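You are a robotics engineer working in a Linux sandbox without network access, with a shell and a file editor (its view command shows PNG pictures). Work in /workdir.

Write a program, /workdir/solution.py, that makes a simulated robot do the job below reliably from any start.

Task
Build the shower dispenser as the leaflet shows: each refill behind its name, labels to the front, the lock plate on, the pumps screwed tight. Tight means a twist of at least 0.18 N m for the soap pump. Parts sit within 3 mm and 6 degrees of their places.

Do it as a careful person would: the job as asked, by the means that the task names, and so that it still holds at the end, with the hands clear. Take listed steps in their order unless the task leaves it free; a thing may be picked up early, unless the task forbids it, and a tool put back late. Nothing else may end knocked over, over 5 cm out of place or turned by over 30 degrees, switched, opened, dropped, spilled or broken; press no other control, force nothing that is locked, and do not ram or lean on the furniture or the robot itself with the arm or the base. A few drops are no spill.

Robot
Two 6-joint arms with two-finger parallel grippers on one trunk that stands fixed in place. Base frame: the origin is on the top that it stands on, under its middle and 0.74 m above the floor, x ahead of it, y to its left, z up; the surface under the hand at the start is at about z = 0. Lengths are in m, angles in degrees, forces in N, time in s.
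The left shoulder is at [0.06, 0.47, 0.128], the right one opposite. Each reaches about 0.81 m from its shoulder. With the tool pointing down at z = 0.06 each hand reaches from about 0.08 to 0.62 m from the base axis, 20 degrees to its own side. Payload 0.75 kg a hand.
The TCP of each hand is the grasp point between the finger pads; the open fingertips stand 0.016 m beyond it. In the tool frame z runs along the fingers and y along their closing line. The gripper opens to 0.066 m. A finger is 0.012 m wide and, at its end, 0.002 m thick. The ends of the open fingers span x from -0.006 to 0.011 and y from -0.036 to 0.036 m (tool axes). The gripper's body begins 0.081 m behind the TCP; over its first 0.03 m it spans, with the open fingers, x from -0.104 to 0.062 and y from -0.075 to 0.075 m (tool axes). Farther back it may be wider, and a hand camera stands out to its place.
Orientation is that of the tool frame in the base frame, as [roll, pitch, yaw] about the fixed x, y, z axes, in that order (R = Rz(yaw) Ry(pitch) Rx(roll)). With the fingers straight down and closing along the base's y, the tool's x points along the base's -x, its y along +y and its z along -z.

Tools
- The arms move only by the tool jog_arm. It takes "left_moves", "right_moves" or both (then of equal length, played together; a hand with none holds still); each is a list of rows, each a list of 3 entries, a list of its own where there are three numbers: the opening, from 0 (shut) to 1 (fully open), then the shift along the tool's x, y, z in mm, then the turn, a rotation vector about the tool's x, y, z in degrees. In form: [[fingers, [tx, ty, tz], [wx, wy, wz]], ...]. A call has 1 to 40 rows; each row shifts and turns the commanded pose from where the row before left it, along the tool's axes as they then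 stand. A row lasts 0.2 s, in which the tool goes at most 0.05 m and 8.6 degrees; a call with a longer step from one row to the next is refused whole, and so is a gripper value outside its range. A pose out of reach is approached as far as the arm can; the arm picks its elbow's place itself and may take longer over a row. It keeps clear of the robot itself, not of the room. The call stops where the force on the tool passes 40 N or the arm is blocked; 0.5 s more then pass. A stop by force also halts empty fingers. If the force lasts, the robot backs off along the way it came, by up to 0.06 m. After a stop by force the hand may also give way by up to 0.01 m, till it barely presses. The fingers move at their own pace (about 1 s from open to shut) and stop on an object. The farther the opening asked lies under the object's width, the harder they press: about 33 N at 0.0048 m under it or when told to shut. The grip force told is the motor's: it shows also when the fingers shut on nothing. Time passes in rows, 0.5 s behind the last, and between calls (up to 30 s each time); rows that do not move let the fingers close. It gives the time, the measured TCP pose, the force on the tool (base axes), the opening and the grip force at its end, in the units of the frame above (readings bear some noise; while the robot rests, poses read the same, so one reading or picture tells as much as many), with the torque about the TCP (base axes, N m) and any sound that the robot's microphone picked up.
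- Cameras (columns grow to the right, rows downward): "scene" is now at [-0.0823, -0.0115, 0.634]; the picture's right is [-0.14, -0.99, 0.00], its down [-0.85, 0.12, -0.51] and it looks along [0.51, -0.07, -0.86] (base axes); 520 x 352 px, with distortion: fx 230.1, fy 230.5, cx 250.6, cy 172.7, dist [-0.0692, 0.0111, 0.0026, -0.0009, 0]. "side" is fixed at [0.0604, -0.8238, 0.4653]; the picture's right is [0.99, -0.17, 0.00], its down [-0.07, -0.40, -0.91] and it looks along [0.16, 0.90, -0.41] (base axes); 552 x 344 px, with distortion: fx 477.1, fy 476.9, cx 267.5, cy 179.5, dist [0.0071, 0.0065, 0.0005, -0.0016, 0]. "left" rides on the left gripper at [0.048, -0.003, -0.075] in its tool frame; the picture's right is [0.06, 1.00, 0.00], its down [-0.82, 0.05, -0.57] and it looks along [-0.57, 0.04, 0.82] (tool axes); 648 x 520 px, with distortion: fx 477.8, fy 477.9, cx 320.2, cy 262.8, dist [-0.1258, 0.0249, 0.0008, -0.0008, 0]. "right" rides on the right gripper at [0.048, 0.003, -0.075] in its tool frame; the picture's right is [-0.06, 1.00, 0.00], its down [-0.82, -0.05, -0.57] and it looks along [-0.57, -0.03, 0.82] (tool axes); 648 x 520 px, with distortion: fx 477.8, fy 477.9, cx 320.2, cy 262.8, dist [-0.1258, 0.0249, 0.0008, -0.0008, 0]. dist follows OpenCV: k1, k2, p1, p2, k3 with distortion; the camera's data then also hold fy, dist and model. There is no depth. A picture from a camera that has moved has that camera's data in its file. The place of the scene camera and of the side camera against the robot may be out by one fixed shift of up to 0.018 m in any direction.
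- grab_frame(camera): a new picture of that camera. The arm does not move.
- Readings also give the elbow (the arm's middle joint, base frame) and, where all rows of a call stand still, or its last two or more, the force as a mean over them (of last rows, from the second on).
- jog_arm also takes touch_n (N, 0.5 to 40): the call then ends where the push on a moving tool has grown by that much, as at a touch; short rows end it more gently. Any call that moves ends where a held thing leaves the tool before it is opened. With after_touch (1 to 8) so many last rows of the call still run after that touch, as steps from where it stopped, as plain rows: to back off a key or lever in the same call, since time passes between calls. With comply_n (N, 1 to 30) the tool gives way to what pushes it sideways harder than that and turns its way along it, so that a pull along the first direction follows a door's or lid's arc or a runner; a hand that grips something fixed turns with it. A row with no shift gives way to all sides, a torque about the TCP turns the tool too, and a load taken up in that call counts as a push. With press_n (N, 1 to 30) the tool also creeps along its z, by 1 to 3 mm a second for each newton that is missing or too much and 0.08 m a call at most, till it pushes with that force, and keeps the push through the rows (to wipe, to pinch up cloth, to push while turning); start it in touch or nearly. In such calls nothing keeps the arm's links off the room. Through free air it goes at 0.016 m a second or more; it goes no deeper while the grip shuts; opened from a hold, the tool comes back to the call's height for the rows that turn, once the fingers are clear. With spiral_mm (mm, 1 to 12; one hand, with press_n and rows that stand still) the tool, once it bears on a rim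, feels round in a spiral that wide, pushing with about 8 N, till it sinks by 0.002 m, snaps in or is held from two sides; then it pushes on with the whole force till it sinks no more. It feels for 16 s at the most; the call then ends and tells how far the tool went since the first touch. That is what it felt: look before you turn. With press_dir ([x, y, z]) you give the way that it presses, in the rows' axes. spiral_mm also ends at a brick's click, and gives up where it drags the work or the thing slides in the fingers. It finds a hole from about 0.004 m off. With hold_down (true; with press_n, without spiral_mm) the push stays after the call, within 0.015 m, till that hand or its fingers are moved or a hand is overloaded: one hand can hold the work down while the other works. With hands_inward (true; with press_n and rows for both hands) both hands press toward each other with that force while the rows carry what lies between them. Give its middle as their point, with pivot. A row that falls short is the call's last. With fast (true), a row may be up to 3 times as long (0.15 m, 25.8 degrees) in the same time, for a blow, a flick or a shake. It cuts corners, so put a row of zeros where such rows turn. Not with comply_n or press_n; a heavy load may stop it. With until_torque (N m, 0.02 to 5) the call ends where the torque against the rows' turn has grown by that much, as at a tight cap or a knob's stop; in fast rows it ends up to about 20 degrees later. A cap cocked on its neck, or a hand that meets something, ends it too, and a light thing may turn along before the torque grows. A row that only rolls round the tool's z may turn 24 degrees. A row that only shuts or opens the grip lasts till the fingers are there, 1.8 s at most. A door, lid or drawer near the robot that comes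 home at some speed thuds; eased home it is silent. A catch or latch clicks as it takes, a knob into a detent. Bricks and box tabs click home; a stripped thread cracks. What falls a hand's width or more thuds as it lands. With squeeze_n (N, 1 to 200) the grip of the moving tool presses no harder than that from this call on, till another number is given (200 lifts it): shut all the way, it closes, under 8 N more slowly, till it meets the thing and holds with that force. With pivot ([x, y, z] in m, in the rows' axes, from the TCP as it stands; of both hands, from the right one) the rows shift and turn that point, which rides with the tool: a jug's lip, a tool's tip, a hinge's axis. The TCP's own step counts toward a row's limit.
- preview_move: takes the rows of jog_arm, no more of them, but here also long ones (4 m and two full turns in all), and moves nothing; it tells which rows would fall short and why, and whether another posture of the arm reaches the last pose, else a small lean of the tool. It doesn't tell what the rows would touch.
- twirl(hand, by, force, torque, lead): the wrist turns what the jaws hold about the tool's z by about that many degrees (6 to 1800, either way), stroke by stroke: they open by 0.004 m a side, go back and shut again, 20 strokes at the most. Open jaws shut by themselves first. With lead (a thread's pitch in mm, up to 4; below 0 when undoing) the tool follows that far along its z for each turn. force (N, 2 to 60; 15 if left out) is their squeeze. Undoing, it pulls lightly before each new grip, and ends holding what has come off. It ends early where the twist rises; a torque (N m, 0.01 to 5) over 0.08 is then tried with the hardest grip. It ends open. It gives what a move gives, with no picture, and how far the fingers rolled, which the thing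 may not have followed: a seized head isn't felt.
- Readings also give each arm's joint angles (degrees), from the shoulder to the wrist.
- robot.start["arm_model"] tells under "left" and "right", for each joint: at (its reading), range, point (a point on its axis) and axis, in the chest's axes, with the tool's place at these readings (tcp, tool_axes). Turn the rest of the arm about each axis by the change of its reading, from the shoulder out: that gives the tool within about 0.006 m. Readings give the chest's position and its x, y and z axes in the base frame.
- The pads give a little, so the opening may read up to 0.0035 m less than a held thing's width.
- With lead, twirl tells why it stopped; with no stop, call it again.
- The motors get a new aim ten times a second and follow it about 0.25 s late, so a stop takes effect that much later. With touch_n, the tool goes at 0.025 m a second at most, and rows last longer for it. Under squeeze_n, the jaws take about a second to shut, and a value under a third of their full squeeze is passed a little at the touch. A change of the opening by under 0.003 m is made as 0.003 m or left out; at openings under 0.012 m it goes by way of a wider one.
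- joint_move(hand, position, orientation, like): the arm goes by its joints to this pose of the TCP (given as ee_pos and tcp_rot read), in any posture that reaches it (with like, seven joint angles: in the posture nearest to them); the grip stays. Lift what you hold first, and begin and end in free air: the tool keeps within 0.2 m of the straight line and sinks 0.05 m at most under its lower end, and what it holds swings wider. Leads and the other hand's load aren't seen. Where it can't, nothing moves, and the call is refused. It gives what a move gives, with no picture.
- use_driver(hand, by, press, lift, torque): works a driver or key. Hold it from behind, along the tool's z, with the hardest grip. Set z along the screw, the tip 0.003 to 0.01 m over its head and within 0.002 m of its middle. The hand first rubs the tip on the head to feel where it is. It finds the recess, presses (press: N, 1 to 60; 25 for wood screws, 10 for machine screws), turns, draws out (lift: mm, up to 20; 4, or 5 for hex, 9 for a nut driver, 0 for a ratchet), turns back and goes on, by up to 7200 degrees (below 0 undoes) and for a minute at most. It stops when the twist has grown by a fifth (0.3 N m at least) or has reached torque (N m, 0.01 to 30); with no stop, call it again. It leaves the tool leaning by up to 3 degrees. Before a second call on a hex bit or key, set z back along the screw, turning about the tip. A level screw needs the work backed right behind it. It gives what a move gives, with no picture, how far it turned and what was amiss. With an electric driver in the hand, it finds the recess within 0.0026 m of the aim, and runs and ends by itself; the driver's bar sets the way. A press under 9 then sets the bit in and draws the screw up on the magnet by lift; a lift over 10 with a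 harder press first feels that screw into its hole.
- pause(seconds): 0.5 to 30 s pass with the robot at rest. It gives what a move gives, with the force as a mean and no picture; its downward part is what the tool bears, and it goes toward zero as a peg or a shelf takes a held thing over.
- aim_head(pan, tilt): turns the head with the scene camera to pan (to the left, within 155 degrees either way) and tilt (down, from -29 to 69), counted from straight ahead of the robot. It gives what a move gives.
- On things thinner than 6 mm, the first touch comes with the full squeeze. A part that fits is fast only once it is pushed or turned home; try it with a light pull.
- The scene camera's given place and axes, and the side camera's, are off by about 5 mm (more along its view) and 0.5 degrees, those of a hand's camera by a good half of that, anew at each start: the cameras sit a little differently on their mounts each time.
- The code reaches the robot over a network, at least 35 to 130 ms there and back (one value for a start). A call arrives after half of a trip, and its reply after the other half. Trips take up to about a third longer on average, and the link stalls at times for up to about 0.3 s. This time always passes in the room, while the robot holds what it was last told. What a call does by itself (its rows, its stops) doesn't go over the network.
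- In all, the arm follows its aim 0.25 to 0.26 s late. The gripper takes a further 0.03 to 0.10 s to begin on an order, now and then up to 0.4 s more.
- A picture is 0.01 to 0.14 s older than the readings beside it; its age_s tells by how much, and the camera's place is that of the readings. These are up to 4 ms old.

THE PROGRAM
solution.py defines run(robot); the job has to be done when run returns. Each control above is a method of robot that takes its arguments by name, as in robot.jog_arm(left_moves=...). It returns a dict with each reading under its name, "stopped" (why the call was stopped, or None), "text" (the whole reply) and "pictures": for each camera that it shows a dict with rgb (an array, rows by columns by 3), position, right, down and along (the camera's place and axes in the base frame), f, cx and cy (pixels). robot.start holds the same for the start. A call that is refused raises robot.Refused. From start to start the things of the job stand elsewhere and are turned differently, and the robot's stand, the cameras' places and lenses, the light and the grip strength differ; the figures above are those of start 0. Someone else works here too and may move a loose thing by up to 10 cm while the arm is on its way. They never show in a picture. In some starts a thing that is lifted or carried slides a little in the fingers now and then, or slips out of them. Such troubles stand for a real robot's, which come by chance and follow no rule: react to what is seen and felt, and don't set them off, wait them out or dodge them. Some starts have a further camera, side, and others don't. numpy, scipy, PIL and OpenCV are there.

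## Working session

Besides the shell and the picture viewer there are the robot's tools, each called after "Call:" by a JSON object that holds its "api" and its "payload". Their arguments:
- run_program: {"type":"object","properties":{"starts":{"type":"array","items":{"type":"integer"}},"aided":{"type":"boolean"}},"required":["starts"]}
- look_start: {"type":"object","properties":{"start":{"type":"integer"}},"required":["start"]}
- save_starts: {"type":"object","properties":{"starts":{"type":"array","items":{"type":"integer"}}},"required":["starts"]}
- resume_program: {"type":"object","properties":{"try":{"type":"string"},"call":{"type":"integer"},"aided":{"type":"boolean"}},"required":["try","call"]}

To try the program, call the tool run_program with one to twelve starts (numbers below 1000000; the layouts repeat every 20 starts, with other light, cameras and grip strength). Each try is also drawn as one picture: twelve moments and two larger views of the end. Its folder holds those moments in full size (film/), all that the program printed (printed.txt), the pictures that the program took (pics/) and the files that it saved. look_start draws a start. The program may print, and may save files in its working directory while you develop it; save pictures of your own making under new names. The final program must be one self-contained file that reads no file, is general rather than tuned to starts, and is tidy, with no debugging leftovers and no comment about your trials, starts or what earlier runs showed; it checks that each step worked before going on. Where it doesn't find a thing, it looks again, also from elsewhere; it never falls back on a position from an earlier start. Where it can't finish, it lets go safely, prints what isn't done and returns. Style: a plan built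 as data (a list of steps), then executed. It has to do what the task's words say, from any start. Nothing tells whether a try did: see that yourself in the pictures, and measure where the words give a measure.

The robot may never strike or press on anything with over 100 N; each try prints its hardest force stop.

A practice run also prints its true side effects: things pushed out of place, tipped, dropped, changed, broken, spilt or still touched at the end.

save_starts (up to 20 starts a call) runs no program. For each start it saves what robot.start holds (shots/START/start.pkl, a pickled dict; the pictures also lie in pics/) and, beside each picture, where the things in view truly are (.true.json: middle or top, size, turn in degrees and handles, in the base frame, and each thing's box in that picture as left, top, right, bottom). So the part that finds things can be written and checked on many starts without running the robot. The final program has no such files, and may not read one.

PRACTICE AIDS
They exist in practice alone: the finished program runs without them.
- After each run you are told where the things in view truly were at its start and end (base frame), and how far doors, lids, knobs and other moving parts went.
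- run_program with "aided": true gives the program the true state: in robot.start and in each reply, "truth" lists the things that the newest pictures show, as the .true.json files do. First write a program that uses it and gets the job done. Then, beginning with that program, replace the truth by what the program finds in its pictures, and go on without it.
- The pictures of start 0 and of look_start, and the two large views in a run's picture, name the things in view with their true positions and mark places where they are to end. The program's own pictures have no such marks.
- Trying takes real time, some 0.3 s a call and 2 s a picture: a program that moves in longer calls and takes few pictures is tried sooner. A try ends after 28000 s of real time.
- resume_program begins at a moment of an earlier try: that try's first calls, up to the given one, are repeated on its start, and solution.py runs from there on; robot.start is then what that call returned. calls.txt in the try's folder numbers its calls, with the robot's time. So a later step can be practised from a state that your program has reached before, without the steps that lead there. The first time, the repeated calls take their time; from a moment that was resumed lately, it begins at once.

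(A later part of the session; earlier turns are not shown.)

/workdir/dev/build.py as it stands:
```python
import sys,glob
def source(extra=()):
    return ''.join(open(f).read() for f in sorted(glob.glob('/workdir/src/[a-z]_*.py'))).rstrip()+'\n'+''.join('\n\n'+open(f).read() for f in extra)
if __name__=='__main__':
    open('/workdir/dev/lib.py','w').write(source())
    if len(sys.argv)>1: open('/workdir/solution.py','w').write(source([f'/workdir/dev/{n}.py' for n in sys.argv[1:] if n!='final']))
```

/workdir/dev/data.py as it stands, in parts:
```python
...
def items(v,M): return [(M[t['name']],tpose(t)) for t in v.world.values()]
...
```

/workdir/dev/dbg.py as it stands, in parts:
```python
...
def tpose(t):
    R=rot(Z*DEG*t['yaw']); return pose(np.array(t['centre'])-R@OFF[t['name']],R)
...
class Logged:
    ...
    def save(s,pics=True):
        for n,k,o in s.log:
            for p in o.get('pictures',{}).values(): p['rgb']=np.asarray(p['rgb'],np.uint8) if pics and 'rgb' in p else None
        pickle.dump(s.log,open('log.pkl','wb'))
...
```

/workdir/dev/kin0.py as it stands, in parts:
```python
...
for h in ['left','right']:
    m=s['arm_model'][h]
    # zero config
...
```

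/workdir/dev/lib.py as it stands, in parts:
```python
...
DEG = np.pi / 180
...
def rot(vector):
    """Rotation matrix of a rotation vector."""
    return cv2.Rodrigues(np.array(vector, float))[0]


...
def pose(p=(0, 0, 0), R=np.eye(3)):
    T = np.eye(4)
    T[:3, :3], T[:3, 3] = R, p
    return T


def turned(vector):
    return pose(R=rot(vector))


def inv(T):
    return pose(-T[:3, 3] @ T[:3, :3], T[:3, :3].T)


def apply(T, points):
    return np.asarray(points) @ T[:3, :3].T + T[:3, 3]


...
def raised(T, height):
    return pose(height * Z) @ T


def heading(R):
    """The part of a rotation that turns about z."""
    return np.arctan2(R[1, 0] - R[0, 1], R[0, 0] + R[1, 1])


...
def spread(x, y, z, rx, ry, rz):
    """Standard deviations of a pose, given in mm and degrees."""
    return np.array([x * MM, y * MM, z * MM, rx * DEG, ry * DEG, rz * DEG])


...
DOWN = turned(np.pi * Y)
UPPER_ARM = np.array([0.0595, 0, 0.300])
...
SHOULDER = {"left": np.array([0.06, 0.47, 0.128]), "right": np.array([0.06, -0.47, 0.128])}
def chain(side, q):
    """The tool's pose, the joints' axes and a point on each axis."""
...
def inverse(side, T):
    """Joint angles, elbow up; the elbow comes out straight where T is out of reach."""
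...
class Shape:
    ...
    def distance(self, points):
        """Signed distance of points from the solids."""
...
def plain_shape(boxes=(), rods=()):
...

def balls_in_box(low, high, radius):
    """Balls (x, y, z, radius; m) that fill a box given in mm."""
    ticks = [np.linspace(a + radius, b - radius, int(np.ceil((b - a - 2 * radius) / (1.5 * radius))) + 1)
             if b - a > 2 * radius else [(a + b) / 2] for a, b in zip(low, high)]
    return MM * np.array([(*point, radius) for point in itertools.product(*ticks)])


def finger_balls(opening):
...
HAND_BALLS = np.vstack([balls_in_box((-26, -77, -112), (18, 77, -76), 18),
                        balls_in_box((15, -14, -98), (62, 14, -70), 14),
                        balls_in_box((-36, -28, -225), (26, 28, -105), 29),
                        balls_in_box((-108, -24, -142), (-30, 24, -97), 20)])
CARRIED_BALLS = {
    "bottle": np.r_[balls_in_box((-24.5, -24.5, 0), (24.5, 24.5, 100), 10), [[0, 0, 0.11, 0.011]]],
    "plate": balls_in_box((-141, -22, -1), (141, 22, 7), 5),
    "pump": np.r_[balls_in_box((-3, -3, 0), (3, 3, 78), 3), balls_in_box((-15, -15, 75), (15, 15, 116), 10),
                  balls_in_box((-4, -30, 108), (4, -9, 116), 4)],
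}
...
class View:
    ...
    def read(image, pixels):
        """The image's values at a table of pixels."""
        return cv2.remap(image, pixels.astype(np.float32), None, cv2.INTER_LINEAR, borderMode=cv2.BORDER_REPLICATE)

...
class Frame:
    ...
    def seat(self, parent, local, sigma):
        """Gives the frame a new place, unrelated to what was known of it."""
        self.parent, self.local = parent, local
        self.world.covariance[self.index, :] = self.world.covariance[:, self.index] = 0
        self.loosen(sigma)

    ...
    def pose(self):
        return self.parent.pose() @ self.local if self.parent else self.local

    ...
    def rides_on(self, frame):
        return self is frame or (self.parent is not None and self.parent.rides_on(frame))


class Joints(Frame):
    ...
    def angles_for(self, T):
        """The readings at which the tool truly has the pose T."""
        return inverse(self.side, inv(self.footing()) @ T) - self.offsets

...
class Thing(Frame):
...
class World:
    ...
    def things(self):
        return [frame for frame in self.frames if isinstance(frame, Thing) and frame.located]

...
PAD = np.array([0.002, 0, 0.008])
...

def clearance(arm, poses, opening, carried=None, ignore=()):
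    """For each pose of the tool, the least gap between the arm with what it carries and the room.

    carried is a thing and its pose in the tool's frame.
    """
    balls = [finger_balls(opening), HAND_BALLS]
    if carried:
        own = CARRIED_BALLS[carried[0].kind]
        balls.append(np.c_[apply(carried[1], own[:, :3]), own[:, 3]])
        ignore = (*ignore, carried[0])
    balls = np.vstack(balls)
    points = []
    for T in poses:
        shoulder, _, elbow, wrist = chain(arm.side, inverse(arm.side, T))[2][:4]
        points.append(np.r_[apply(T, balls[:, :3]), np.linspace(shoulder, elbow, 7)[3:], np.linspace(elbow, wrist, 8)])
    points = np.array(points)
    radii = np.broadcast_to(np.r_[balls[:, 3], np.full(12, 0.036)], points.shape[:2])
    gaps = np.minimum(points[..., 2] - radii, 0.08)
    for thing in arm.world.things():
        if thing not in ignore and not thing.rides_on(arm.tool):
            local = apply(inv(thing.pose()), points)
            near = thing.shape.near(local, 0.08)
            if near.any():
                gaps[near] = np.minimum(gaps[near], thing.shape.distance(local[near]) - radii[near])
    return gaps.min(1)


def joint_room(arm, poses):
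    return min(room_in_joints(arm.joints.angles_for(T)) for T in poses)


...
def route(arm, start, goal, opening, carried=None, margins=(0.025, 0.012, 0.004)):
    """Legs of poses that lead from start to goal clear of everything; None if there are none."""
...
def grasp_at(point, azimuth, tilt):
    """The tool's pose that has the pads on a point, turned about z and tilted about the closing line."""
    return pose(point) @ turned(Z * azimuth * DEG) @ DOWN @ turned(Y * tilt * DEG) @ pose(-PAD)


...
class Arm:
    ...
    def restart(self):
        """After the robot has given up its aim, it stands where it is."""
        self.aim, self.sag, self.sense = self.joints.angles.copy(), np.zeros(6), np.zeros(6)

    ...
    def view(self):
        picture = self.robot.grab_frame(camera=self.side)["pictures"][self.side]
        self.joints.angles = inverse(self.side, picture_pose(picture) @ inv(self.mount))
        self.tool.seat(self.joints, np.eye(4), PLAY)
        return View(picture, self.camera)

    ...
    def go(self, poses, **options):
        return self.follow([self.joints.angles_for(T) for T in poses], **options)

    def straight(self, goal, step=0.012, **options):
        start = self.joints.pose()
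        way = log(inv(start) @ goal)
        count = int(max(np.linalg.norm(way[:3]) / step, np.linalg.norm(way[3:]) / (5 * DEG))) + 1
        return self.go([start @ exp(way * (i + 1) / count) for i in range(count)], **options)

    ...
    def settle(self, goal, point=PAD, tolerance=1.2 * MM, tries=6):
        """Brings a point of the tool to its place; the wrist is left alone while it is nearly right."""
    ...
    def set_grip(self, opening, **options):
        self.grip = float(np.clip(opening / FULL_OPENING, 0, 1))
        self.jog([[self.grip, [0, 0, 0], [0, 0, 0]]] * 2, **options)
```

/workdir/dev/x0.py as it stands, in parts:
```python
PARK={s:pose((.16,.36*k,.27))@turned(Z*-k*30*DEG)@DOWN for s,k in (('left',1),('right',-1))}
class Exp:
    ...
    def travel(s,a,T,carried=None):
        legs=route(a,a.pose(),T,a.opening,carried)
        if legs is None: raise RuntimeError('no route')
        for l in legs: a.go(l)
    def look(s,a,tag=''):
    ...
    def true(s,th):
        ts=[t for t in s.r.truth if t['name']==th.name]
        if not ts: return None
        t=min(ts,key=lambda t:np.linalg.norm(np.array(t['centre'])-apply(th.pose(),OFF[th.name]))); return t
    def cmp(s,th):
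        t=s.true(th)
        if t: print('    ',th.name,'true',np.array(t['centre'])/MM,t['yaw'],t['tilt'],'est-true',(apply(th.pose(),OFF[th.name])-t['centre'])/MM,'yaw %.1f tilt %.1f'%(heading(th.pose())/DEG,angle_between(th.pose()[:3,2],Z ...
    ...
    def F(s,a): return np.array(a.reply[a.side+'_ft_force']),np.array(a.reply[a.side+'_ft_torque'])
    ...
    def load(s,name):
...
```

```bash
cd /workdir && cat > dev/e11.py <<'EOF'
def run(robot):
    s=Exp(robot)
    try:
        s.load('/workdir/runs/012_start5/c.pkl'); R=a=s.A['right']; H=s.T['holder']; th=s.pumps[1]
        s.T['plate'].located=False
        def goal(az): return pose(th.pose()[:3,3])@turned(Z*heading(th.pose()))@grasp_at(.087*Z,az,0)
        def st(tag):
            s.r.grab_frame(camera='right'); t=s.true(th)
            print('S',tag,'q6 %.1f'%(a.joints.angles[5]/DEG),a.opening,*s.F(a),t and (t['centre'],t['yaw'],t['tilt']),[ (u['centre'][2],u['yaw']) for u in s.r.truth if u['name'] in('conditioner refill',)])
        for stroke,by in enumerate((100,180,180,180,150,60,60,60,60)):
            az=min((90,270),key=lambda az:np.sign(by)*a.joints.angles_for(goal(az))[5])
            a.set_grip(.05); s.travel(a,raised(goal(az),.045))
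            a.straight(goal(az)); a.settle(goal(az))
            a.set_grip(0,squeeze_n=200)
            rel=inv(a.pose())@th.pose(); P0=a.joints.pose()
            if stroke==0:
                for h in (.004,.008,.012,.016,.02): a.straight(raised(P0,h),step=.004); st(h)
            P=a.joints.pose(); c=apply(P,PAD); n=int(abs(by)/(7 if abs(by)>60 else 3))+1
            ps=[pose(c-Z*.003*by*(i+1)/n/360*(stroke>0))@turned(-Z*DEG*by*(i+1)/n)@pose(-c)@P for i in range(n)]
            ok=a.go(ps,free=False,until_torque=.3); st(by)
            if stroke==0:
                for h in (.008,.016,.021,.023): a.straight(raised(ps[-1],-h),step=.004,free=False); st(h)
            th.seat(None,a.pose()@rel,spread(2,2,3,2,2,10))
            a.set_grip(.05); a.restart(); s.look(a,'open'); s.cmp(th)
            a.straight(raised(a.pose(),.045))
            if not ok: break
        s.look(a,'end'); s.cmp(th)
    except Exception: traceback.print_exc(file=__import__('sys').stdout)
    finally: s.r.save(False)
EOF
python dev/build.py dbg x0 e11
```

```text
(no output)
```

Call:
{"api": "resume_program", "payload": {"try": "012_start5", "call": 199, "aided": true}}

```text
start 5: the program ran to its end; ended at 406 s after 78 calls; force stops 0; side effects: none; picture: runs/015_start5/film.png
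truly, at the start (base frame, m): dispenser holder middle [0.24, 0.003, 0.07], turned 72.0 degrees; shampoo refill middle [0.216, 0.25, 0.06], turned 0.0 degrees; conditioner refill middle [0.215, 0.331, 0.06], turned -75.0 degrees; body wash refill middle [0.014, 0.17, 0.06], turned -100.0 degrees; lock plate middle [0.101, 0.018, 0.019], turned -93.0 degrees; soap pump middle [0.08, -0.233, 0.07], turned 6.0 degrees; soap pump middle [0.143, -0.226, 0.07], turned 6.0 degrees; soap pump middle [0.209, -0.219, 0.07], turned 6.0 degrees; leaflet middle [0.467, 0.048, 0.133], turned -93.0 degrees; pump stand middle [0.143, -0.218, 0.037], turned -84.0 degrees; plate rest middle [0.101, 0.018, 0.008], turned -93.0 degrees
truly, at the end (base frame, m): dispenser holder middle [0.24, 0.004, 0.07], turned 72.0 degrees; shampoo refill middle [0.215, -0.072, 0.074], turned 72.0 degrees; conditioner refill middle [0.24, 0.004, 0.074], turned 72.0 degrees; body wash refill middle [0.265, 0.08, 0.074], turned 72.0 degrees; lock plate middle [0.086, 0.034, 0.019], turned -100.0 degrees; soap pump middle [0.079, -0.234, 0.07], turned 6.0 degrees; soap pump middle [0.241, 0.011, 0.104], turned 175.0 degrees; soap pump middle [0.209, -0.219, 0.07], turned 6.0 degrees; plate rest middle [0.099, 0.018, 0.008], turned -95.0 degrees; leaflet middle [0.467, 0.048, 0.133], turned -93.0 degrees; pump stand middle [0.143, -0.218, 0.037], turned -84.0 degrees
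], 175.0, 0) [(0.085, 72.0)]
S 0.016 q6 -13.9 0.0297 [-1.2 -6.2 -4.3] [ 0.04  0.   -0.05] ([0.24, 0.01, 0.124], 175.0, 0) [(0.088, 72.0)]
S 0.02 q6 -13.9 0.0297 [-2.9 -9.  -5.7] [ 0.11 -0.03 -0.06] ([0.24, 0.01, 0.129], 175.0, 0) [(0.093, 72.0)]
S 100 q6 85.9 0.0297 [ 5.  13.3  0.8] [0.04 0.03 0.1 ] ([0.246, 0.003, 0.128], 75.0, 1) [(0.092, 70.0)]
S 0.008 q6 86.1 0.0297 [ 4.2 11.7 -0.3] [0.03 0.08 0.08] ([0.246, 0.003, 0.121], 75.0, 1) [(0.086, 70.0)]
S 0.016 q6 86.1 0.0297 [ 4.5 12.2 -0.5] [0.03 0.04 0.09] ([0.246, 0.003, 0.113], 75.0, 1) [(0.077, 70.0)]
S 0.021 q6 86.1 0.0297 [ 3.9 10.7  1.4] [-0.11  0.13  0.09] ([0.246, 0.003, 0.11], 75.0, 1) [(0.074, 70.0)]
S 0.023 q6 86.1 0.0297 [ 2.8 10.5  2.8] [-0.11  0.17  0.06] ([0.246, 0.003, 0.109], 75.0, 0) [(0.074, 70.0)]
#30 look right open dispens 46 0.69 5 | conditi 44 0.77 17 | soap pu 88 0.66 0 | shampoo 20 0.91 7! | body wa 22 0.30 0!
     soap pump true [247.   2. 109.] 75.0 0 est-true [0.05 0.68 1.66] yaw 75.3 tilt 0.5
S 180 q6 82.5 0.03 [ 3.3  6.5 -1.1] [-0.13 -0.1   0.13] ([0.236, 0.006, 0.109], -105.0, 1) [(0.074, 70.0)]
#41 look right open dispens 35 0.55 3 | soap pu 87 0.69 1 | conditi 39 0.92 7 | shampoo 26 0.89 11!
     soap pump true [234.   6. 108.] -104.0 0 est-true [0.5  0.03 0.97] yaw -104.2 tilt 0.4
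S 180 q6 81.9 0.03 [ 3.6 12.4  1.2] [0.05 0.12 0.13] ([0.246, 0.003, 0.107], 76.0, 1) [(0.074, 70.0)]
#52 look right open dispens 46 0.70 1 | conditi 44 0.80 14 | soap pu 88 0.66 2 | shampoo 23 0.89 9!
     soap pump true [247.   2. 106.] 76.0 0 est-true [-0.09  0.7   1.66] yaw 76.9 tilt 0.3
S 180 q6 81.0 0.03 [-3.1 -6.8  0.2] [-0.2  -0.05  0.11] ([0.234, 0.006, 0.105], -103.0, 0) [(0.074, 70.0)]
#65 look right open dispens 47 0.68 1 | conditi 46 0.94 15 | soap pu 88 0.72 0 | shampoo 25 0.90 10!
     soap pump true [234.   5. 105.] -102.0 0 est-true [0.62 0.43 0.91] yaw -101.9 tilt 0.2
  # 73 jog_arm STOP stopped in row 17 (right hand): the torque grew by the amount asked; the commanded pose is now the measured one
S 150 q6 0.8 0.0294 [ 0.5  0.5 -0.2] [-0.07 -0.01 -0.16] ([0.24, 0.011, 0.105], 177.0, 0) [(0.074, 73.0)]
#76 look right open dispens 85 0.74 5 | body wa 78 0.57 14 | soap pu 89 0.46 4! | conditi 43 0.98 6
     soap pump true [241.  11. 104.] 175.0 0 est-true [1.74 0.62 2.14] yaw 157.7 tilt 0.2
#78 look right end dispens 94 0.81 5 | body wa 97 0.47 3! | soap pu 90 0.57 3 | conditi 25 0.97 2!
     soap pump true [241.  11. 104.] 175.0 0 est-true [-0.29  0.44 -0.04] yaw 174.4 tilt 0.1
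```

```bash
cd /workdir && grep -v "look" runs/015_start5/printed.txt | cut -c1-160 | head -60
```

```text
S 0.004 q6 -13.9 0.0297 [-2.8 -5.9 -5.3] [ 0.09 -0.01 -0.05] ([0.24, 0.01, 0.116], 175.0, 0) [(0.08, 72.0)]
S 0.008 q6 -13.9 0.0297 [ 0.   0.  -3.6] [-0.07 -0.03 -0.08] ([0.24, 0.01, 0.118], 175.0, 0) [(0.081, 72.0)]
S 0.012 q6 -13.9 0.0297 [-1.4 -5.8 -6.1] [ 0.06 -0.09 -0.06] ([0.24, 0.01, 0.121], 175.0, 0) [(0.085, 72.0)]
S 0.016 q6 -13.9 0.0297 [-1.2 -6.2 -4.3] [ 0.04  0.   -0.05] ([0.24, 0.01, 0.124], 175.0, 0) [(0.088, 72.0)]
S 0.02 q6 -13.9 0.0297 [-2.9 -9.  -5.7] [ 0.11 -0.03 -0.06] ([0.24, 0.01, 0.129], 175.0, 0) [(0.093, 72.0)]
S 100 q6 85.9 0.0297 [ 5.  13.3  0.8] [0.04 0.03 0.1 ] ([0.246, 0.003, 0.128], 75.0, 1) [(0.092, 70.0)]
S 0.008 q6 86.1 0.0297 [ 4.2 11.7 -0.3] [0.03 0.08 0.08] ([0.246, 0.003, 0.121], 75.0, 1) [(0.086, 70.0)]
S 0.016 q6 86.1 0.0297 [ 4.5 12.2 -0.5] [0.03 0.04 0.09] ([0.246, 0.003, 0.113], 75.0, 1) [(0.077, 70.0)]
S 0.021 q6 86.1 0.0297 [ 3.9 10.7  1.4] [-0.11  0.13  0.09] ([0.246, 0.003, 0.11], 75.0, 1) [(0.074, 70.0)]
S 0.023 q6 86.1 0.0297 [ 2.8 10.5  2.8] [-0.11  0.17  0.06] ([0.246, 0.003, 0.109], 75.0, 0) [(0.074, 70.0)]
     soap pump true [247.   2. 109.] 75.0 0 est-true [0.05 0.68 1.66] yaw 75.3 tilt 0.5
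S 180 q6 82.5 0.03 [ 3.3  6.5 -1.1] [-0.13 -0.1   0.13] ([0.236, 0.006, 0.109], -105.0, 1) [(0.074, 70.0)]
     soap pump true [234.   6. 108.] -104.0 0 est-true [0.5  0.03 0.97] yaw -104.2 tilt 0.4
S 180 q6 81.9 0.03 [ 3.6 12.4  1.2] [0.05 0.12 0.13] ([0.246, 0.003, 0.107], 76.0, 1) [(0.074, 70.0)]
     soap pump true [247.   2. 106.] 76.0 0 est-true [-0.09  0.7   1.66] yaw 76.9 tilt 0.3
S 180 q6 81.0 0.03 [-3.1 -6.8  0.2] [-0.2  -0.05  0.11] ([0.234, 0.006, 0.105], -103.0, 0) [(0.074, 70.0)]
     soap pump true [234.   5. 105.] -102.0 0 est-true [0.62 0.43 0.91] yaw -101.9 tilt 0.2
  # 73 jog_arm STOP stopped in row 17 (right hand): the torque grew by the amount asked; the commanded pose is now the measured one
S 150 q6 0.8 0.0294 [ 0.5  0.5 -0.2] [-0.07 -0.01 -0.16] ([0.24, 0.011, 0.105], 177.0, 0) [(0.074, 73.0)]
     soap pump true [241.  11. 104.] 175.0 0 est-true [1.74 0.62 2.14] yaw 157.7 tilt 0.2
     soap pump true [241.  11. 104.] 175.0 0 est-true [-0.29  0.44 -0.04] yaw 174.4 tilt 0.1
```

```bash
cd /workdir && cat dev/data.py | head -30; cat > dev/f4.py <<'EOF'
import sys,json; sys.path.insert(0,'/workdir/dev')
from lib import *
exec(open('/workdir/dev/dbg.py').read())
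import glob
def layout(s):
    out={}
    for f in sorted(glob.glob(f'/workdir/shots/{s}/pics/*.true.json')):
        d=json.load(open(f)); d=d if isinstance(d,list) else d.get('things',d)
        for t in d:
            out[(t['name'],tuple(np.round(t['centre'],2)))]=t
    return list(out.values())
if __name__=='__main__':
  for s in range(20):
    L=layout(s); H=tpose([t for t in L if t['name']=='dispenser holder'][0])
    row=[]
    for x in sorted((-.08,0,.08),key=lambda x:-apply(H,X*x)[1]):
        p=apply(H,X*x); row.append('%.3f/%.3f'%tuple(np.linalg.norm((p-SHOULDER[k])[:2]) for k in SHOULDER))
    print(s,row,'yaw %.0f'%(heading(H)/DEG))
EOF
python dev/f4.py; head -c 600 shots/0/pics/000_scene.true.json
```

```text
from vis0 import *
import pickle
OFF={'dispenser holder':(0,0,.07),'shampoo refill':(0,0,.06),'conditioner refill':(0,0,.06),'body wash refill':(0,0,.06),'lock plate':(0,0,.003),'soap pump':(0,-.0065,.058),'pump stand':(0,0,.037)}
def tpose(t):
    R=rz(np.radians(t['yaw'])); return pose(np.array(t['centre'])-R@OFF[t['name']],R)
def finger_mask(v,h,op):
    g=op/2; m=np.zeros((v.h,v.w),np.uint8); A=v.mount
    for sg in(-1,1):
        P=np.array([[-.007,g-.001,.017],[.006,g-.001,.017],[.006,g+.004,.017],[.02,g+.032,-.03],[-.024,g,-.05],[.0,g+.04,-.05],[-.03,g+.04,-.05]])*[1,sg,1]
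        uv=v.pix(app(inv(A),P)); cv2.fillConvexPoly(m,cv2.convexHull(uv.round().astype(np.int32)),1)
    dark=cv2.GaussianBlur(v.img.mean(2),(0,0),2)
    return cv2.dilate(m,np.ones((25,25),np.uint8))==0
def load(run):
    log=pickle.load(open(f'/workdir/runs/{run}/log.pkl','rb')); out=[]; world={}
    for idx,(n,k,o) in enumerate(log):
        if 'left_ee_pos' in o: last=o
        tr=[t for t in o.get('truth',[]) if t['name'] in OFF]
        for t in tr:
            if t['name']=='soap pump':
                if t['tilt']>20: continue
                key='soap pump%d'%round(t['centre'][0]/0.05)
            else: key=t['name']
            world[key]=t
        if n=='grab_frame' and k['camera'] in('left','right'):
            h=k['camera']; v=View(o['pictures'][h]); v.hand=h; v.q=q6(last[h+'_joint angles']); v.idx=idx; v.run=run
            v.tool=pose(last[h+'_ee_pos'],rpy(last[h+'_tcp_rot'])); v.op=last[h+'_opening']; v.mount=inv(v.tool)@v.T0
            v.free=finger_mask(v,h,v.op); v.world=dict(world); v.last=last; out.append(v)
    return out
def items(v,M): return [(M[t['name']],tpose(t)) for t in v.world.values()]
def shift_search(v,its,rng=60):
0 ['0.558/0.551', '0.621/0.479', '0.687/0.409'] yaw 81
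1 ['0.560/0.573', '0.636/0.524', '0.713/0.482'] yaw 105
2 ['0.479/0.548', '0.558/0.492', '0.638/0.444'] yaw -69
3 ['0.591/0.544', '0.663/0.486', '0.737/0.436'] yaw -85
4 ['0.523/0.639', '0.573/0.563', '0.630/0.489'] yaw -104
5 ['0.441/0.586', '0.500/0.506', '0.565/0.426'] yaw 72
6 ['0.557/0.558', '0.621/0.487', '0.689/0.421'] yaw -96
7 ['0.478/0.625', '0.552/0.566', '0.628/0.513'] yaw 103
8 ['0.483/0.663', '0.541/0.590', '0.604/0.521'] yaw -95
9 ['0.449/0.641', '0.509/0.565', '0.575/0.491'] yaw 83
10 ['0.508/0.601', '0.559/0.522', '0.616/0.444'] yaw -109
11 ['0.531/0.582', '0.599/0.515', '0.670/0.452'] yaw -90
12 ['0.545/0.582', '0.610/0.513', '0.678/0.447'] yaw -94
13 ['0.571/0.608', '0.628/0.538', '0.691/0.472'] yaw 82
14 ['0.564/0.558', '0.638/0.501', '0.713/0.451'] yaw -82
15 ['0.417/0.638', '0.484/0.563', '0.554/0.489'] yaw 87
16 ['0.495/0.564', '0.568/0.496', '0.643/0.432'] yaw 94
17 ['0.517/0.535', '0.591/0.466', '0.665/0.401'] yaw 92
18 ['0.486/0.568', '0.566/0.517', '0.645/0.473'] yaw -68
19 ['0.507/0.631', '0.571/0.562', '0.638/0.497'] yaw 89
{"time_s": 0.0, "things": [{"name": "dispenser holder", "centre": [0.342, -0.083, 0.07], "size": [0.29, 0.084, 0.14], "yaw": 81.0, "tilt": 0, "foot_top_z": [0.0, 0.14], "box": [205, 129, 300, 170]}, {"name": "shampoo refill", "centre": [0.343, 0.152, 0.06], "size": [0.048, 0.048, 0.119], "yaw": 67.0, "tilt": 0, "foot_top_z": [0.0, 0.119], "box": [160, 142, 189, 175]}, {"name": "conditioner refill", "centre": [0.23, 0.263, 0.06], "size": [0.048, 0.048, 0.119], "yaw": 62.0, "tilt": 0, "foot_top_z": [0.0, 0.119], "box": [115, 180, 152, 214]}, {"name": "body wash refill", "centre": [0.16, 0.169, 0
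```

```bash
cd /workdir && python - <<'EOF'
import pickle,json
d=pickle.load(open('shots/0/start.pkl','rb'))
for j in d['arm_model']['left']['joints'] if 'joints' in d['arm_model']['left'] else d['arm_model']['left']: print(j)
print(json.load(open('shots/15/pics/000_scene.true.json')))
import re
s=open('src/f_plan.py').read()
old=s[s.index('def clearance'):s.index('def joint_room')]
new='''def link_balls(side, q):
    """Balls along the upper arm, round its cranked end and along the forearm."""
    _, axes, (shoulder, _, elbow, wrist, _, _) = chain(side, q)
    corner = shoulder + rot(axes[1] * q[1]) @ (UPPER_ARM[2] * Z)
    centres = np.r_[np.linspace(shoulder, corner, 9)[4:], np.linspace(elbow, wrist, 9)]
    return np.c_[centres, np.full(len(centres), 0.034)]


def moved_balls(T, balls):
    return np.c_[apply(T, balls[:, :3]), balls[:, 3]]


def arm_balls(side, poses, opening, carried=None):
    """For each pose of the tool, balls that fill the arm and what it carries (a thing and its pose in the hand)."""
    hand = np.r_[finger_balls(opening), HAND_BALLS]
    if carried:
        hand = np.r_[hand, moved_balls(carried[1], CARRIED_BALLS[carried[0].kind])]
    return np.array([np.r_[moved_balls(T, hand), link_balls(side, inverse(side, T))] for T in poses])


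def clearance(arm, poses, opening, carried=None, ignore=()):
    """For each pose of the tool, the least gap between the arm with what it carries and the room."""
    balls = arm_balls(arm.side, poses, opening, carried)
    points, radii = balls[..., :3], balls[..., 3]
    gaps = np.minimum(points[..., 2] - radii, 0.08)
    for thing in arm.world.things():
        if thing not in ignore and not thing.rides_on(arm.tool) and not (carried and thing is carried[0]):
            local = apply(inv(thing.pose()), points)
            near = thing.shape.near(local, 0.08)
            if near.any():
                gaps[near] = np.minimum(gaps[near], thing.shape.distance(local[near]) - radii[near])
    return gaps.min(1)


'''
open('src/f_plan.py','w').write(s.replace(old,new))
s=open('src/b_shapes.py').read()
s=s.replace('''def balls_in_box(''','''ARM_BASE = plain_shape([((-190, -50, 0), (0, 50, 60))], [(0, 95, 0, 45), (0, 55, 45, 170)])
FIXTURES = {
    "mast": ((0, 0, 0), plain_shape(rods=[(0, 50, 0, 110), (-25, 40, 110, 250), (-65, 42, 250, 400)])),
    "left base": (SHOULDER["left"] * (1, 1, 0), ARM_BASE),
    "right base": (SHOULDER["right"] * (1, 1, 0), ARM_BASE),
    "left wall": ((0, 0.59, 0), plain_shape([((-500, 0, 0), (900, 300, 900))])),
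    "right wall": ((0, -0.61, 0), plain_shape([((-500, -300, 0), (900, 0, 900))])),
    "back wall": ((0.63, 0, 0), plain_shape([((0, -900, 0), (300, 900, 900))])),
}


def balls_in_box(''')
open('src/b_shapes.py','w').write(s)
s=open('dev/x0.py').read()
s=s.replace("PARK={s:pose((.16,.36*k,.27))@turned(Z*-k*30*DEG)@DOWN","PARK={s:pose((.33,.39*k,.28))@turned(Z*-k*15*DEG)@DOWN")
open('dev/x0.py','w').write(s)
EOF
cat > dev/e10.py <<'EOF'
def run(robot):
    s=Exp(robot); s.mast.located=False
    for n,(p,sh) in FIXTURES.items():
        t=Thing(s.w,n,'fixed',sh); t.local=pose(p); t.located=True
    try:
        for a in s.A.values(): s.travel(a,PARK[a.side]); print(a.joints.angles/DEG)
        for pan,tilt in ((30,60),(-30,60),(0,62)):
            s.r.aim_head(pan=pan,tilt=tilt); s.r.grab_frame(camera='scene')
        for a,k in zip(s.A.values(),(1,-1)):
            a.view()
            for p,az in (((.36,.25*k,.25),-k*20),((.3,.05*k,.24),-k*60),((.36,.2*k,.2),-k*130)):
                T=pose(p)@turned(Z*az*DEG)@DOWN@turned(Y*5*DEG)
                try: s.travel(a,T); a.view()
                except RuntimeError: print('no route',p)
            s.r.grab_frame(camera='scene')
            s.travel(a,PARK[a.side])
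    except Exception: traceback.print_exc(file=__import__('sys').stdout)
    finally: s.r.save()
EOF
python dev/build.py dbg x0 e10
python - <<'EOF'
import sys,pickle; sys.path.insert(0,'/workdir/dev')
from lib import *
exec(open('/workdir/dev/dbg.py').read()); exec(open('/workdir/dev/x0.py').read())
class R: pass
r=R(); r.start=pickle.load(open('/workdir/shots/0/start.pkl','rb')); r.Refused=Exception
s=Exp(r); s.mast.located=False
for n,(p,sh) in FIXTURES.items():
    t=Thing(s.w,n,'fixed',sh); t.local=pose(p); t.located=True
for a,k in zip(s.A.values(),(1,-1)):
    P=PARK[a.side]; print(inverse(a.side,P)/DEG,clearance(a,[P],.066),route(a,a.pose(),P,.066) is not None)
    for p,az in (((.36,.25*k,.25),-k*20),((.3,.05*k,.24),-k*60),((.36,.2*k,.2),-k*130)):
        T=pose(p)@turned(Z*az*DEG)@DOWN@turned(Y*5*DEG); print(inverse(a.side,T)/DEG,clearance(a,[T],.066))
EOF
```

```text
at
range
point
axis
slides
tcp
tool_axes
{'time_s': 0.0, 'things': [{'name': 'dispenser holder', 'centre': [0.289, 0.044, 0.07], 'size': [0.29, 0.084, 0.14], 'yaw': 87.0, 'tilt': 0, 'foot_top_z': [0.0, 0.14], 'box': [188, 162, 296, 213]}, {'name': 'shampoo refill', 'centre': [0.333, 0.27, 0.06], 'size': [0.048, 0.048, 0.119], 'yaw': -84.0, 'tilt': 0, 'foot_top_z': [0.0, 0.119], 'box': [151, 151, 178, 186]}, {'name': 'conditioner refill', 'centre': [0.325, 0.349, 0.06], 'size': [0.048, 0.048, 0.119], 'yaw': -22.0, 'tilt': 0, 'foot_top_z': [0.0, 0.119], 'box': [121, 152, 155, 189]}, {'name': 'body wash refill', 'centre': [0.133, 0.232, 0.06], 'size': [0.048, 0.048, 0.119], 'yaw': -66.0, 'tilt': 0, 'foot_top_z': [0.0, 0.119], 'box': [144, 218, 177, 255]}, {'name': 'lock plate', 'centre': [0.159, -0.037, 0.019], 'size': [0.28, 0.042, 0.006], 'yaw': -105.0, 'tilt': 0, 'foot_top_z': [0.016, 0.022], 'box':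 [217, 214, 328, 264]}, {'name': 'soap pump', 'centre': [0.165, -0.291, 0.07], 'size': [0.031, 0.044, 0.116], 'yaw': 17.0, 'tilt': 2, 'foot_top_z': [0.011, 0.129], 'box': [373, 218, 399, 237]}, {'name': 'soap pump', 'centre': [0.227, -0.272, 0.07], 'size': [0.031, 0.044, 0.116], 'yaw': 17.0, 'tilt': 2, 'foot_top_z': [0.011, 0.129], 'box': [360, 195, 385, 212]}, {'name': 'soap pump', 'centre': [0.354, -0.354, 0.013], 'size': [0.031, 0.044, 0.116], 'yaw': 144.0, 'tilt': 90, 'foot_top_z': [-0.01, 0.036], 'box': [358, 167, 396, 193]}, {'name': 'leaflet', 'centre': [0.551, 0.099, 0.133], 'size': [0.42, 0.193, 0.265], 'yaw': -96.0, 'tilt': 0, 'foot_top_z': [0.0, 0.265], 'box': [162, 47, 300, 158]}, {'name': 'plate rest', 'centre': [0.159, -0.037, 0.008], 'size': [0.102, 0.068, 0.016], 'yaw': -105.0, 'tilt': 0, 'foot_top_z': [0.0, 0.016], 'box': [249, 221, 294, 259]}, {'name': 'pump stand', 'centre': [0.225, -0.263, 0.037], 'size': [0.09, 0.18, 0.074], 'yaw': -73.0, 'tilt': 0, 'foot_top_z': [0.0, 0.074], 'box': [326, 179, 389, 257]}]}
[-16.5  -13.99  95.13   0.    98.86  -1.5 ] [0.08] True
[-35.54   5.92  78.59  -1.36 100.3  -15.72] [0.08]
[-60.25  33.86  37.68  -0.02 113.46  -0.25] [0.08]
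[-44.45   8.87  84.25   4.99  87.28  85.29] [0.08]
[ 16.5  -13.99  95.13  -0.    98.86   1.5 ] [0.08] True
[ 35.54   5.92  78.59   1.36 100.3   15.72] [0.08]
[ 60.25  33.86  37.68   0.02 113.46   0.25] [0.08]
[ 44.45   8.87  84.25  -4.99  87.28 -85.29] [0.08]
```

Call:
{"api": "run_program", "payload": {"starts": [120,121,122,123,124,125,126,127,128,129], "aided": true}}

```text
start 120: the program ran to its end; ended at 38 s after 26 calls; force stops 0; side effects: none; picture: runs/016_start120/film.png
truly, at the start (base frame, m): dispenser holder middle [0.342, -0.083, 0.07], turned 81.0 degrees; shampoo refill middle [0.343, 0.152, 0.06], turned 67.0 degrees; conditioner refill middle [0.23, 0.263, 0.06], turned 62.0 degrees; body wash refill middle [0.16, 0.169, 0.06], turned -78.0 degrees; lock plate middle [0.171, -0.106, 0.019], turned -107.0 degrees; soap pump middle [0.144, -0.336, 0.07], turned -9.0 degrees; soap pump middle [0.207, -0.346, 0.07], turned -9.0 degrees; soap pump middle [0.273, -0.356, 0.07], turned -9.0 degrees; leaflet middle [0.539, -0.061, 0.133], turned -87.0 degrees; pump stand middle [0.209, -0.338, 0.037], turned -99.0 degrees; plate rest middle [0.171, -0.106, 0.008], turned -107.0 degrees
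truly, at the end (base frame, m): dispenser holder middle [0.342, -0.083, 0.07], turned 81.0 degrees; shampoo refill middle [0.343, 0.152, 0.06], turned 67.0 degrees; conditioner refill middle [0.23, 0.263, 0.06], turned 62.0 degrees; body wash refill middle [0.16, 0.169, 0.06], turned -78.0 degrees; lock plate middle [0.171, -0.106, 0.019], turned -107.0 degrees; soap pump middle [0.144, -0.336, 0.07], turned -9.0 degrees; soap pump middle [0.207, -0.346, 0.07], turned -9.0 degrees; soap pump middle [0.273, -0.356, 0.07], turned -9.0 degrees; pump stand middle [0.209, -0.338, 0.037], turned -99.0 degrees; plate rest middle [0.171, -0.106, 0.008], turned -107.0 degrees; leaflet middle [0.539, -0.061, 0.133], turned -87.0 degrees
[-15.96 -14.42  95.62  -0.81  98.79  -1.08]
[ 16.22 -13.99  94.99   0.2   98.89   1.55]

start 121: the program ran to its end; ended at 39 s after 26 calls; force stops 0; side effects: none; picture: runs/016_start121/film.png
truly, at the start (base frame, m): dispenser holder middle [0.397, -0.069, 0.07], turned 105.0 degrees; shampoo refill middle [0.389, 0.162, 0.06], turned -103.0 degrees; conditioner refill middle [0.324, 0.255, 0.06], turned -127.0 degrees; body wash refill middle [0.208, 0.122, 0.06], turned -76.0 degrees; lock plate middle [0.24, -0.097, 0.019], turned -82.0 degrees; soap pump middle [0.172, -0.327, 0.07], turned -11.0 degrees; soap pump middle [0.235, -0.339, 0.07], turned -11.0 degrees; soap pump middle [0.3, -0.351, 0.07], turned -11.0 degrees; plate rest middle [0.24, -0.097, 0.008], turned -82.0 degrees; pump stand middle [0.238, -0.331, 0.037], turned -101.0 degrees; leaflet middle [0.638, 0.036, 0.133], turned -95.0 degrees
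truly, at the end (base frame, m): dispenser holder middle [0.397, -0.069, 0.07], turned 105.0 degrees; shampoo refill middle [0.389, 0.162, 0.06], turned -103.0 degrees; conditioner refill middle [0.324, 0.255, 0.06], turned -127.0 degrees; body wash refill middle [0.208, 0.122, 0.06], turned -76.0 degrees; lock plate middle [0.24, -0.097, 0.019], turned -82.0 degrees; soap pump middle [0.172, -0.327, 0.07], turned -11.0 degrees; soap pump middle [0.235, -0.339, 0.07], turned -11.0 degrees; soap pump middle [0.3, -0.351, 0.07], turned -11.0 degrees; pump stand middle [0.238, -0.331, 0.037], turned -101.0 degrees; plate rest middle [0.24, -0.097, 0.008], turned -82.0 degrees
[-15.71 -14.92  96.3   -1.    98.2   -1.15]
[ 15.89 -14.08  95.22   0.4   98.66   0.95]

start 122: the program ran to its end; ended at 40 s after 26 calls; force stops 0; side effects: none; picture: runs/016_start122/film.png
truly, at the start (base frame, m): dispenser holder middle [0.294, -0.037, 0.07], turned -69.0 degrees; shampoo refill middle [0.355, 0.219, 0.06], turned -98.0 degrees; conditioner refill middle [0.247, 0.323, 0.06], turned 10.0 degrees; body wash refill middle [0.218, 0.175, 0.06], turned 180.0 degrees; lock plate middle [0.132, -0.034, 0.019], turned -96.0 degrees; soap pump middle [0.16, -0.262, 0.07], turned -11.0 degrees; soap pump middle [0.223, -0.275, 0.07], turned -12.0 degrees; soap pump middle [0.288, -0.288, 0.07], turned -12.0 degrees; pump stand middle [0.226, -0.267, 0.037], turned -102.0 degrees; plate rest middle [0.132, -0.034, 0.008], turned -96.0 degrees; leaflet middle [0.532, 0.057, 0.133], turned -89.0 degrees
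truly, at the end (base frame, m): dispenser holder middle [0.294, -0.037, 0.07], turned -69.0 degrees; shampoo refill middle [0.355, 0.219, 0.06], turned -98.0 degrees; conditioner refill middle [0.247, 0.323, 0.06], turned 10.0 degrees; body wash refill middle [0.218, 0.175, 0.06], turned 180.0 degrees; lock plate middle [0.132, -0.034, 0.019], turned -96.0 degrees; soap pump middle [0.16, -0.262, 0.07], turned -11.0 degrees; soap pump middle [0.223, -0.275, 0.07], turned -12.0 degrees; soap pump middle [0.288, -0.288, 0.07], turned -12.0 degrees; pump stand middle [0.226, -0.267, 0.037], turned -102.0 degrees; leaflet middle [0.532, 0.057, 0.133], turned -89.0 degrees
[-15.63 -14.18  95.34  -0.81  98.84  -0.76]
[ 16.26 -14.11  95.34   0.2   98.87   1.5 ]

start 123: the program ran to its end; ended at 40 s after 26 calls; force stops 0; side effects: none; picture: runs/016_start123/film.png
truly, at the start (base frame, m): dispenser holder middle [0.385, -0.108, 0.07], turned -85.0 degrees; shampoo refill middle [0.338, 0.151, 0.06], turned 82.0 degrees; conditioner refill middle [0.24, 0.338, 0.06], turned 25.0 degrees; body wash refill middle [0.249, 0.128, 0.06], turned -58.0 degrees; lock plate middle [0.198, -0.072, 0.019], turned -62.0 degrees; soap pump middle [0.191, -0.347, 0.07], turned 7.0 degrees; soap pump middle [0.255, -0.34, 0.07], turned 7.0 degrees; soap pump middle [0.32, -0.332, 0.07], turned 7.0 degrees; pump stand middle [0.255, -0.331, 0.037], turned -83.0 degrees; plate rest middle [0.198, -0.072, 0.008], turned -62.0 degrees; leaflet middle [0.573, -0.097, 0.133], turned -84.0 degrees
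truly, at the end (base frame, m): dispenser holder middle [0.385, -0.108, 0.07], turned -85.0 degrees; shampoo refill middle [0.338, 0.151, 0.06], turned 82.0 degrees; conditioner refill middle [0.24, 0.338, 0.06], turned 25.0 degrees; body wash refill middle [0.249, 0.128, 0.06], turned -58.0 degrees; lock plate middle [0.198, -0.072, 0.019], turned -62.0 degrees; soap pump middle [0.191, -0.347, 0.07], turned 7.0 degrees; soap pump middle [0.255, -0.34, 0.07], turned 7.0 degrees; soap pump middle [0.32, -0.332, 0.07], turned 7.0 degrees; pump stand middle [0.255, -0.331, 0.037], turned -83.0 degrees; leaflet middle [0.573, -0.097, 0.133], turned -84.0 degrees; plate rest middle [0.198, -0.072, 0.008], turned -62.0 degrees
[-15.86 -14.13  95.76  -0.71  98.25  -0.96]
[ 16.19 -13.9   94.67   0.19  98.92   1.52]

start 124: the program ran to its end; ended at 39 s after 26 calls; force stops 0; side effects: none; picture: runs/016_start124/film.png
truly, at the start (base frame, m): dispenser holder middle [0.379, -0.006, 0.07], turned -104.0 degrees; shampoo refill middle [0.45, 0.247, 0.06], turned -105.0 degrees; conditioner refill middle [0.432, 0.339, 0.06], turned -106.0 degrees; body wash refill middle [0.242, 0.259, 0.06], turned 20.0 degrees; lock plate middle [0.194, 0.021, 0.019], turned -97.0 degrees; soap pump middle [0.246, -0.251, 0.07], turned -14.0 degrees; soap pump middle [0.309, -0.266, 0.07], turned -14.0 degrees; soap pump middle [0.373, -0.282, 0.07], turned -14.0 degrees; pump stand middle [0.311, -0.259, 0.037], turned -104.0 degrees; plate rest middle [0.194, 0.021, 0.008], turned -97.0 degrees; leaflet middle [0.613, 0.157, 0.133], turned -86.0 degrees
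truly, at the end (base frame, m): dispenser holder middle [0.379, -0.006, 0.07], turned -104.0 degrees; shampoo refill middle [0.45, 0.247, 0.06], turned -105.0 degrees; conditioner refill middle [0.432, 0.339, 0.06], turned -106.0 degrees; body wash refill middle [0.242, 0.259, 0.06], turned 20.0 degrees; lock plate middle [0.194, 0.021, 0.019], turned -97.0 degrees; soap pump middle [0.246, -0.251, 0.07], turned -14.0 degrees; soap pump middle [0.309, -0.266, 0.07], turned -14.0 degrees; soap pump middle [0.373, -0.282, 0.07], turned -14.0 degrees; pump stand middle [0.311, -0.259, 0.037], turned -104.0 degrees; leaflet middle [0.613, 0.157, 0.133], turned -86.0 degrees
[-15.77 -14.07  95.4   -0.91  98.76  -0.81]
[ 15.84 -14.32  95.56   0.81  98.75   0.96]

start 125: the program ran to its end; ended at 40 s after 26 calls; force stops 0; side effects: none; picture: runs/016_start125/film.png
truly, at the start (base frame, m): dispenser holder middle [0.24, 0.003, 0.07], turned 72.0 degrees; shampoo refill middle [0.216, 0.25, 0.06], turned 0.0 degrees; conditioner refill middle [0.215, 0.331, 0.06], turned -75.0 degrees; body wash refill middle [0.014, 0.17, 0.06], turned -100.0 degrees; lock plate middle [0.101, 0.018, 0.019], turned -93.0 degrees; soap pump middle [0.08, -0.233, 0.07], turned 6.0 degrees; soap pump middle [0.143, -0.226, 0.07], turned 6.0 degrees; soap pump middle [0.209, -0.219, 0.07], turned 6.0 degrees; leaflet middle [0.467, 0.048, 0.133], turned -93.0 degrees; pump stand middle [0.143, -0.218, 0.037], turned -84.0 degrees; plate rest middle [0.101, 0.018, 0.008], turned -93.0 degrees
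truly, at the end (base frame, m): dispenser holder middle [0.24, 0.003, 0.07], turned 72.0 degrees; shampoo refill middle [0.216, 0.25, 0.06], turned 0.0 degrees; conditioner refill middle [0.215, 0.331, 0.06], turned -75.0 degrees; body wash refill middle [0.014, 0.17, 0.06], turned -100.0 degrees; lock plate middle [0.101, 0.018, 0.019], turned -93.0 degrees; soap pump middle [0.08, -0.233, 0.07], turned 6.0 degrees; soap pump middle [0.143, -0.226, 0.07], turned 6.0 degrees; soap pump middle [0.209, -0.219, 0.07], turned 6.0 degrees; pump stand middle [0.143, -0.218, 0.037], turned -84.0 degrees; leaflet middle [0.467, 0.048, 0.133], turned -93.0 degrees
[-15.82 -14.1   95.3   -1.01  98.79  -0.78]
[ 15.71 -14.53  95.9    0.81  98.53   0.83]

start 126: the program ran to its end; ended at 38 s after 26 calls; force stops 0; side effects: none; picture: runs/016_start126/film.png
truly, at the start (base frame, m): dispenser holder middle [0.351, -0.079, 0.07], turned -96.0 degrees; shampoo refill middle [0.407, 0.167, 0.06], turned 2.0 degrees; conditioner refill middle [0.371, 0.271, 0.06], turned -75.0 degrees; body wash refill middle [0.27, 0.185, 0.06], turned -120.0 degrees; lock plate middle [0.234, -0.015, 0.019], turned -83.0 degrees; soap pump middle [0.281, -0.345, 0.07], turned 5.0 degrees; soap pump middle [0.345, -0.339, 0.07], turned 5.0 degrees; soap pump middle [0.411, -0.333, 0.07], turned 5.0 degrees; pump stand middle [0.345, -0.331, 0.037], turned -85.0 degrees; plate rest middle [0.234, -0.015, 0.008], turned -83.0 degrees; leaflet middle [0.622, -0.108, 0.133], turned -94.0 degrees
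truly, at the end (base frame, m): dispenser holder middle [0.351, -0.079, 0.07], turned -96.0 degrees; shampoo refill middle [0.407, 0.167, 0.06], turned 2.0 degrees; conditioner refill middle [0.371, 0.271, 0.06], turned -75.0 degrees; body wash refill middle [0.27, 0.185, 0.06], turned -120.0 degrees; lock plate middle [0.234, -0.015, 0.019], turned -83.0 degrees; soap pump middle [0.281, -0.345, 0.07], turned 5.0 degrees; soap pump middle [0.345, -0.339, 0.07], turned 5.0 degrees; soap pump middle [0.411, -0.333, 0.07], turned 5.0 degrees; pump stand middle [0.345, -0.331, 0.037], turned -85.0 degrees
[-15.86 -13.81  95.18  -0.91  98.62  -1.29]
[ 16.02 -14.08  95.25   0.21  99.02   1.35]

start 127: the program ran to its end; ended at 39 s after 26 calls; force stops 0; side effects: none; picture: runs/016_start127/film.png
truly, at the start (base frame, m): dispenser holder middle [0.363, 0.008, 0.07], turned 103.0 degrees; shampoo refill middle [0.468, 0.231, 0.06], turned 163.0 degrees; conditioner refill middle [0.355, 0.342, 0.06], turned -75.0 degrees; body wash refill middle [0.236, 0.242, 0.06], turned -117.0 degrees; lock plate middle [0.23, -0.005, 0.019], turned -85.0 degrees; soap pump middle [0.299, -0.301, 0.07], turned 0.0 degrees; soap pump middle [0.363, -0.301, 0.07], turned 0.0 degrees; soap pump middle [0.43, -0.302, 0.07], turned 0.0 degrees; plate rest middle [0.23, -0.005, 0.008], turned -85.0 degrees; pump stand middle [0.364, -0.293, 0.037], turned -90.0 degrees; leaflet middle [0.625, -0.045, 0.133], turned -88.0 degrees
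truly, at the end (base frame, m): dispenser holder middle [0.363, 0.008, 0.07], turned 103.0 degrees; shampoo refill middle [0.468, 0.231, 0.06], turned 163.0 degrees; conditioner refill middle [0.355, 0.342, 0.06], turned -75.0 degrees; body wash refill middle [0.236, 0.242, 0.06], turned -117.0 degrees; lock plate middle [0.23, -0.005, 0.019], turned -85.0 degrees; soap pump middle [0.299, -0.301, 0.07], turned 0.0 degrees; soap pump middle [0.363, -0.301, 0.07], turned 0.0 degrees; soap pump middle [0.43, -0.302, 0.07], turned 0.0 degrees; pump stand middle [0.364, -0.293, 0.037], turned -90.0 degrees
[-16.08 -14.41  95.49  -0.4   98.71  -1.24]
[ 15.95 -14.41  95.63   0.61  98.88   0.94]

start 128: the program ran to its end; ended at 37 s after 26 calls; force stops 0; side effects: none; picture: runs/016_start128/film.png
truly, at the start (base frame, m): dispenser holder middle [0.374, 0.03, 0.07], turned -95.0 degrees; shampoo refill middle [0.381, 0.25, 0.06], turned -89.0 degrees; conditioner refill middle [0.386, 0.406, 0.06], turned -32.0 degrees; body wash refill middle [0.296, 0.297, 0.06], turned 154.0 degrees; lock plate middle [0.215, 0.103, 0.019], turned -76.0 degrees; soap pump middle [0.323, -0.236, 0.07], turned -3.0 degrees; soap pump middle [0.387, -0.239, 0.07], turned -3.0 degrees; soap pump middle [0.453, -0.243, 0.07], turned -3.0 degrees; pump stand middle [0.388, -0.231, 0.037], turned -93.0 degrees; leaflet middle [0.599, 0.159, 0.133], turned -80.0 degrees; plate rest middle [0.215, 0.103, 0.008], turned -76.0 degrees
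truly, at the end (base frame, m): dispenser holder middle [0.374, 0.03, 0.07], turned -95.0 degrees; shampoo refill middle [0.381, 0.25, 0.06], turned -89.0 degrees; conditioner refill middle [0.386, 0.406, 0.06], turned -32.0 degrees; body wash refill middle [0.296, 0.297, 0.06], turned 154.0 degrees; lock plate middle [0.215, 0.103, 0.019], turned -76.0 degrees; soap pump middle [0.323, -0.236, 0.07], turned -3.0 degrees; soap pump middle [0.387, -0.239, 0.07], turned -3.0 degrees; soap pump middle [0.453, -0.243, 0.07], turned -3.0 degrees; pump stand middle [0.388, -0.231, 0.037], turned -93.0 degrees; leaflet middle [0.599, 0.159, 0.133], turned -80.0 degrees; plate rest middle [0.215, 0.103, 0.008], turned -76.0 degrees
[-16.41 -13.95  95.17  -0.1   98.88  -1.53]
[ 15.79 -14.62  95.84   0.81  98.56   0.91]

start 129: the program ran to its end; ended at 39 s after 26 calls; force stops 0; side effects: none; picture: runs/016_start129/film.png
truly, at the start (base frame, m): dispenser holder middle [0.32, 0.032, 0.07], turned 83.0 degrees; shampoo refill middle [0.406, 0.222, 0.06], turned 94.0 degrees; conditioner refill middle [0.354, 0.33, 0.06], turned -119.0 degrees; body wash refill middle [0.296, 0.237, 0.06], turned -70.0 degrees; lock plate middle [0.14, 0.061, 0.019], turned -79.0 degrees; soap pump middle [0.158, -0.247, 0.07], turned 2.0 degrees; soap pump middle [0.222, -0.245, 0.07], turned 2.0 degrees; soap pump middle [0.288, -0.243, 0.07], turned 2.0 degrees; pump stand middle [0.222, -0.237, 0.037], turned -88.0 degrees; leaflet middle [0.59, 0.115, 0.133], turned -85.0 degrees; plate rest middle [0.14, 0.061, 0.008], turned -79.0 degrees
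truly, at the end (base frame, m): dispenser holder middle [0.32, 0.032, 0.07], turned 83.0 degrees; shampoo refill middle [0.406, 0.222, 0.06], turned 94.0 degrees; conditioner refill middle [0.354, 0.33, 0.06], turned -119.0 degrees; body wash refill middle [0.296, 0.237, 0.06], turned -70.0 degrees; lock plate middle [0.14, 0.061, 0.019], turned -79.0 degrees; soap pump middle [0.158, -0.247, 0.07], turned 2.0 degrees; soap pump middle [0.222, -0.245, 0.07], turned 2.0 degrees; soap pump middle [0.288, -0.243, 0.07], turned 2.0 degrees; pump stand middle [0.222, -0.237, 0.037], turned -88.0 degrees; leaflet middle [0.59, 0.115, 0.133], turned -85.0 degrees
[-16.48 -14.59  95.98  -0.1   98.6   -1.5 ]
[ 15.76 -14.3   95.46   0.4   98.83   1.02]
```

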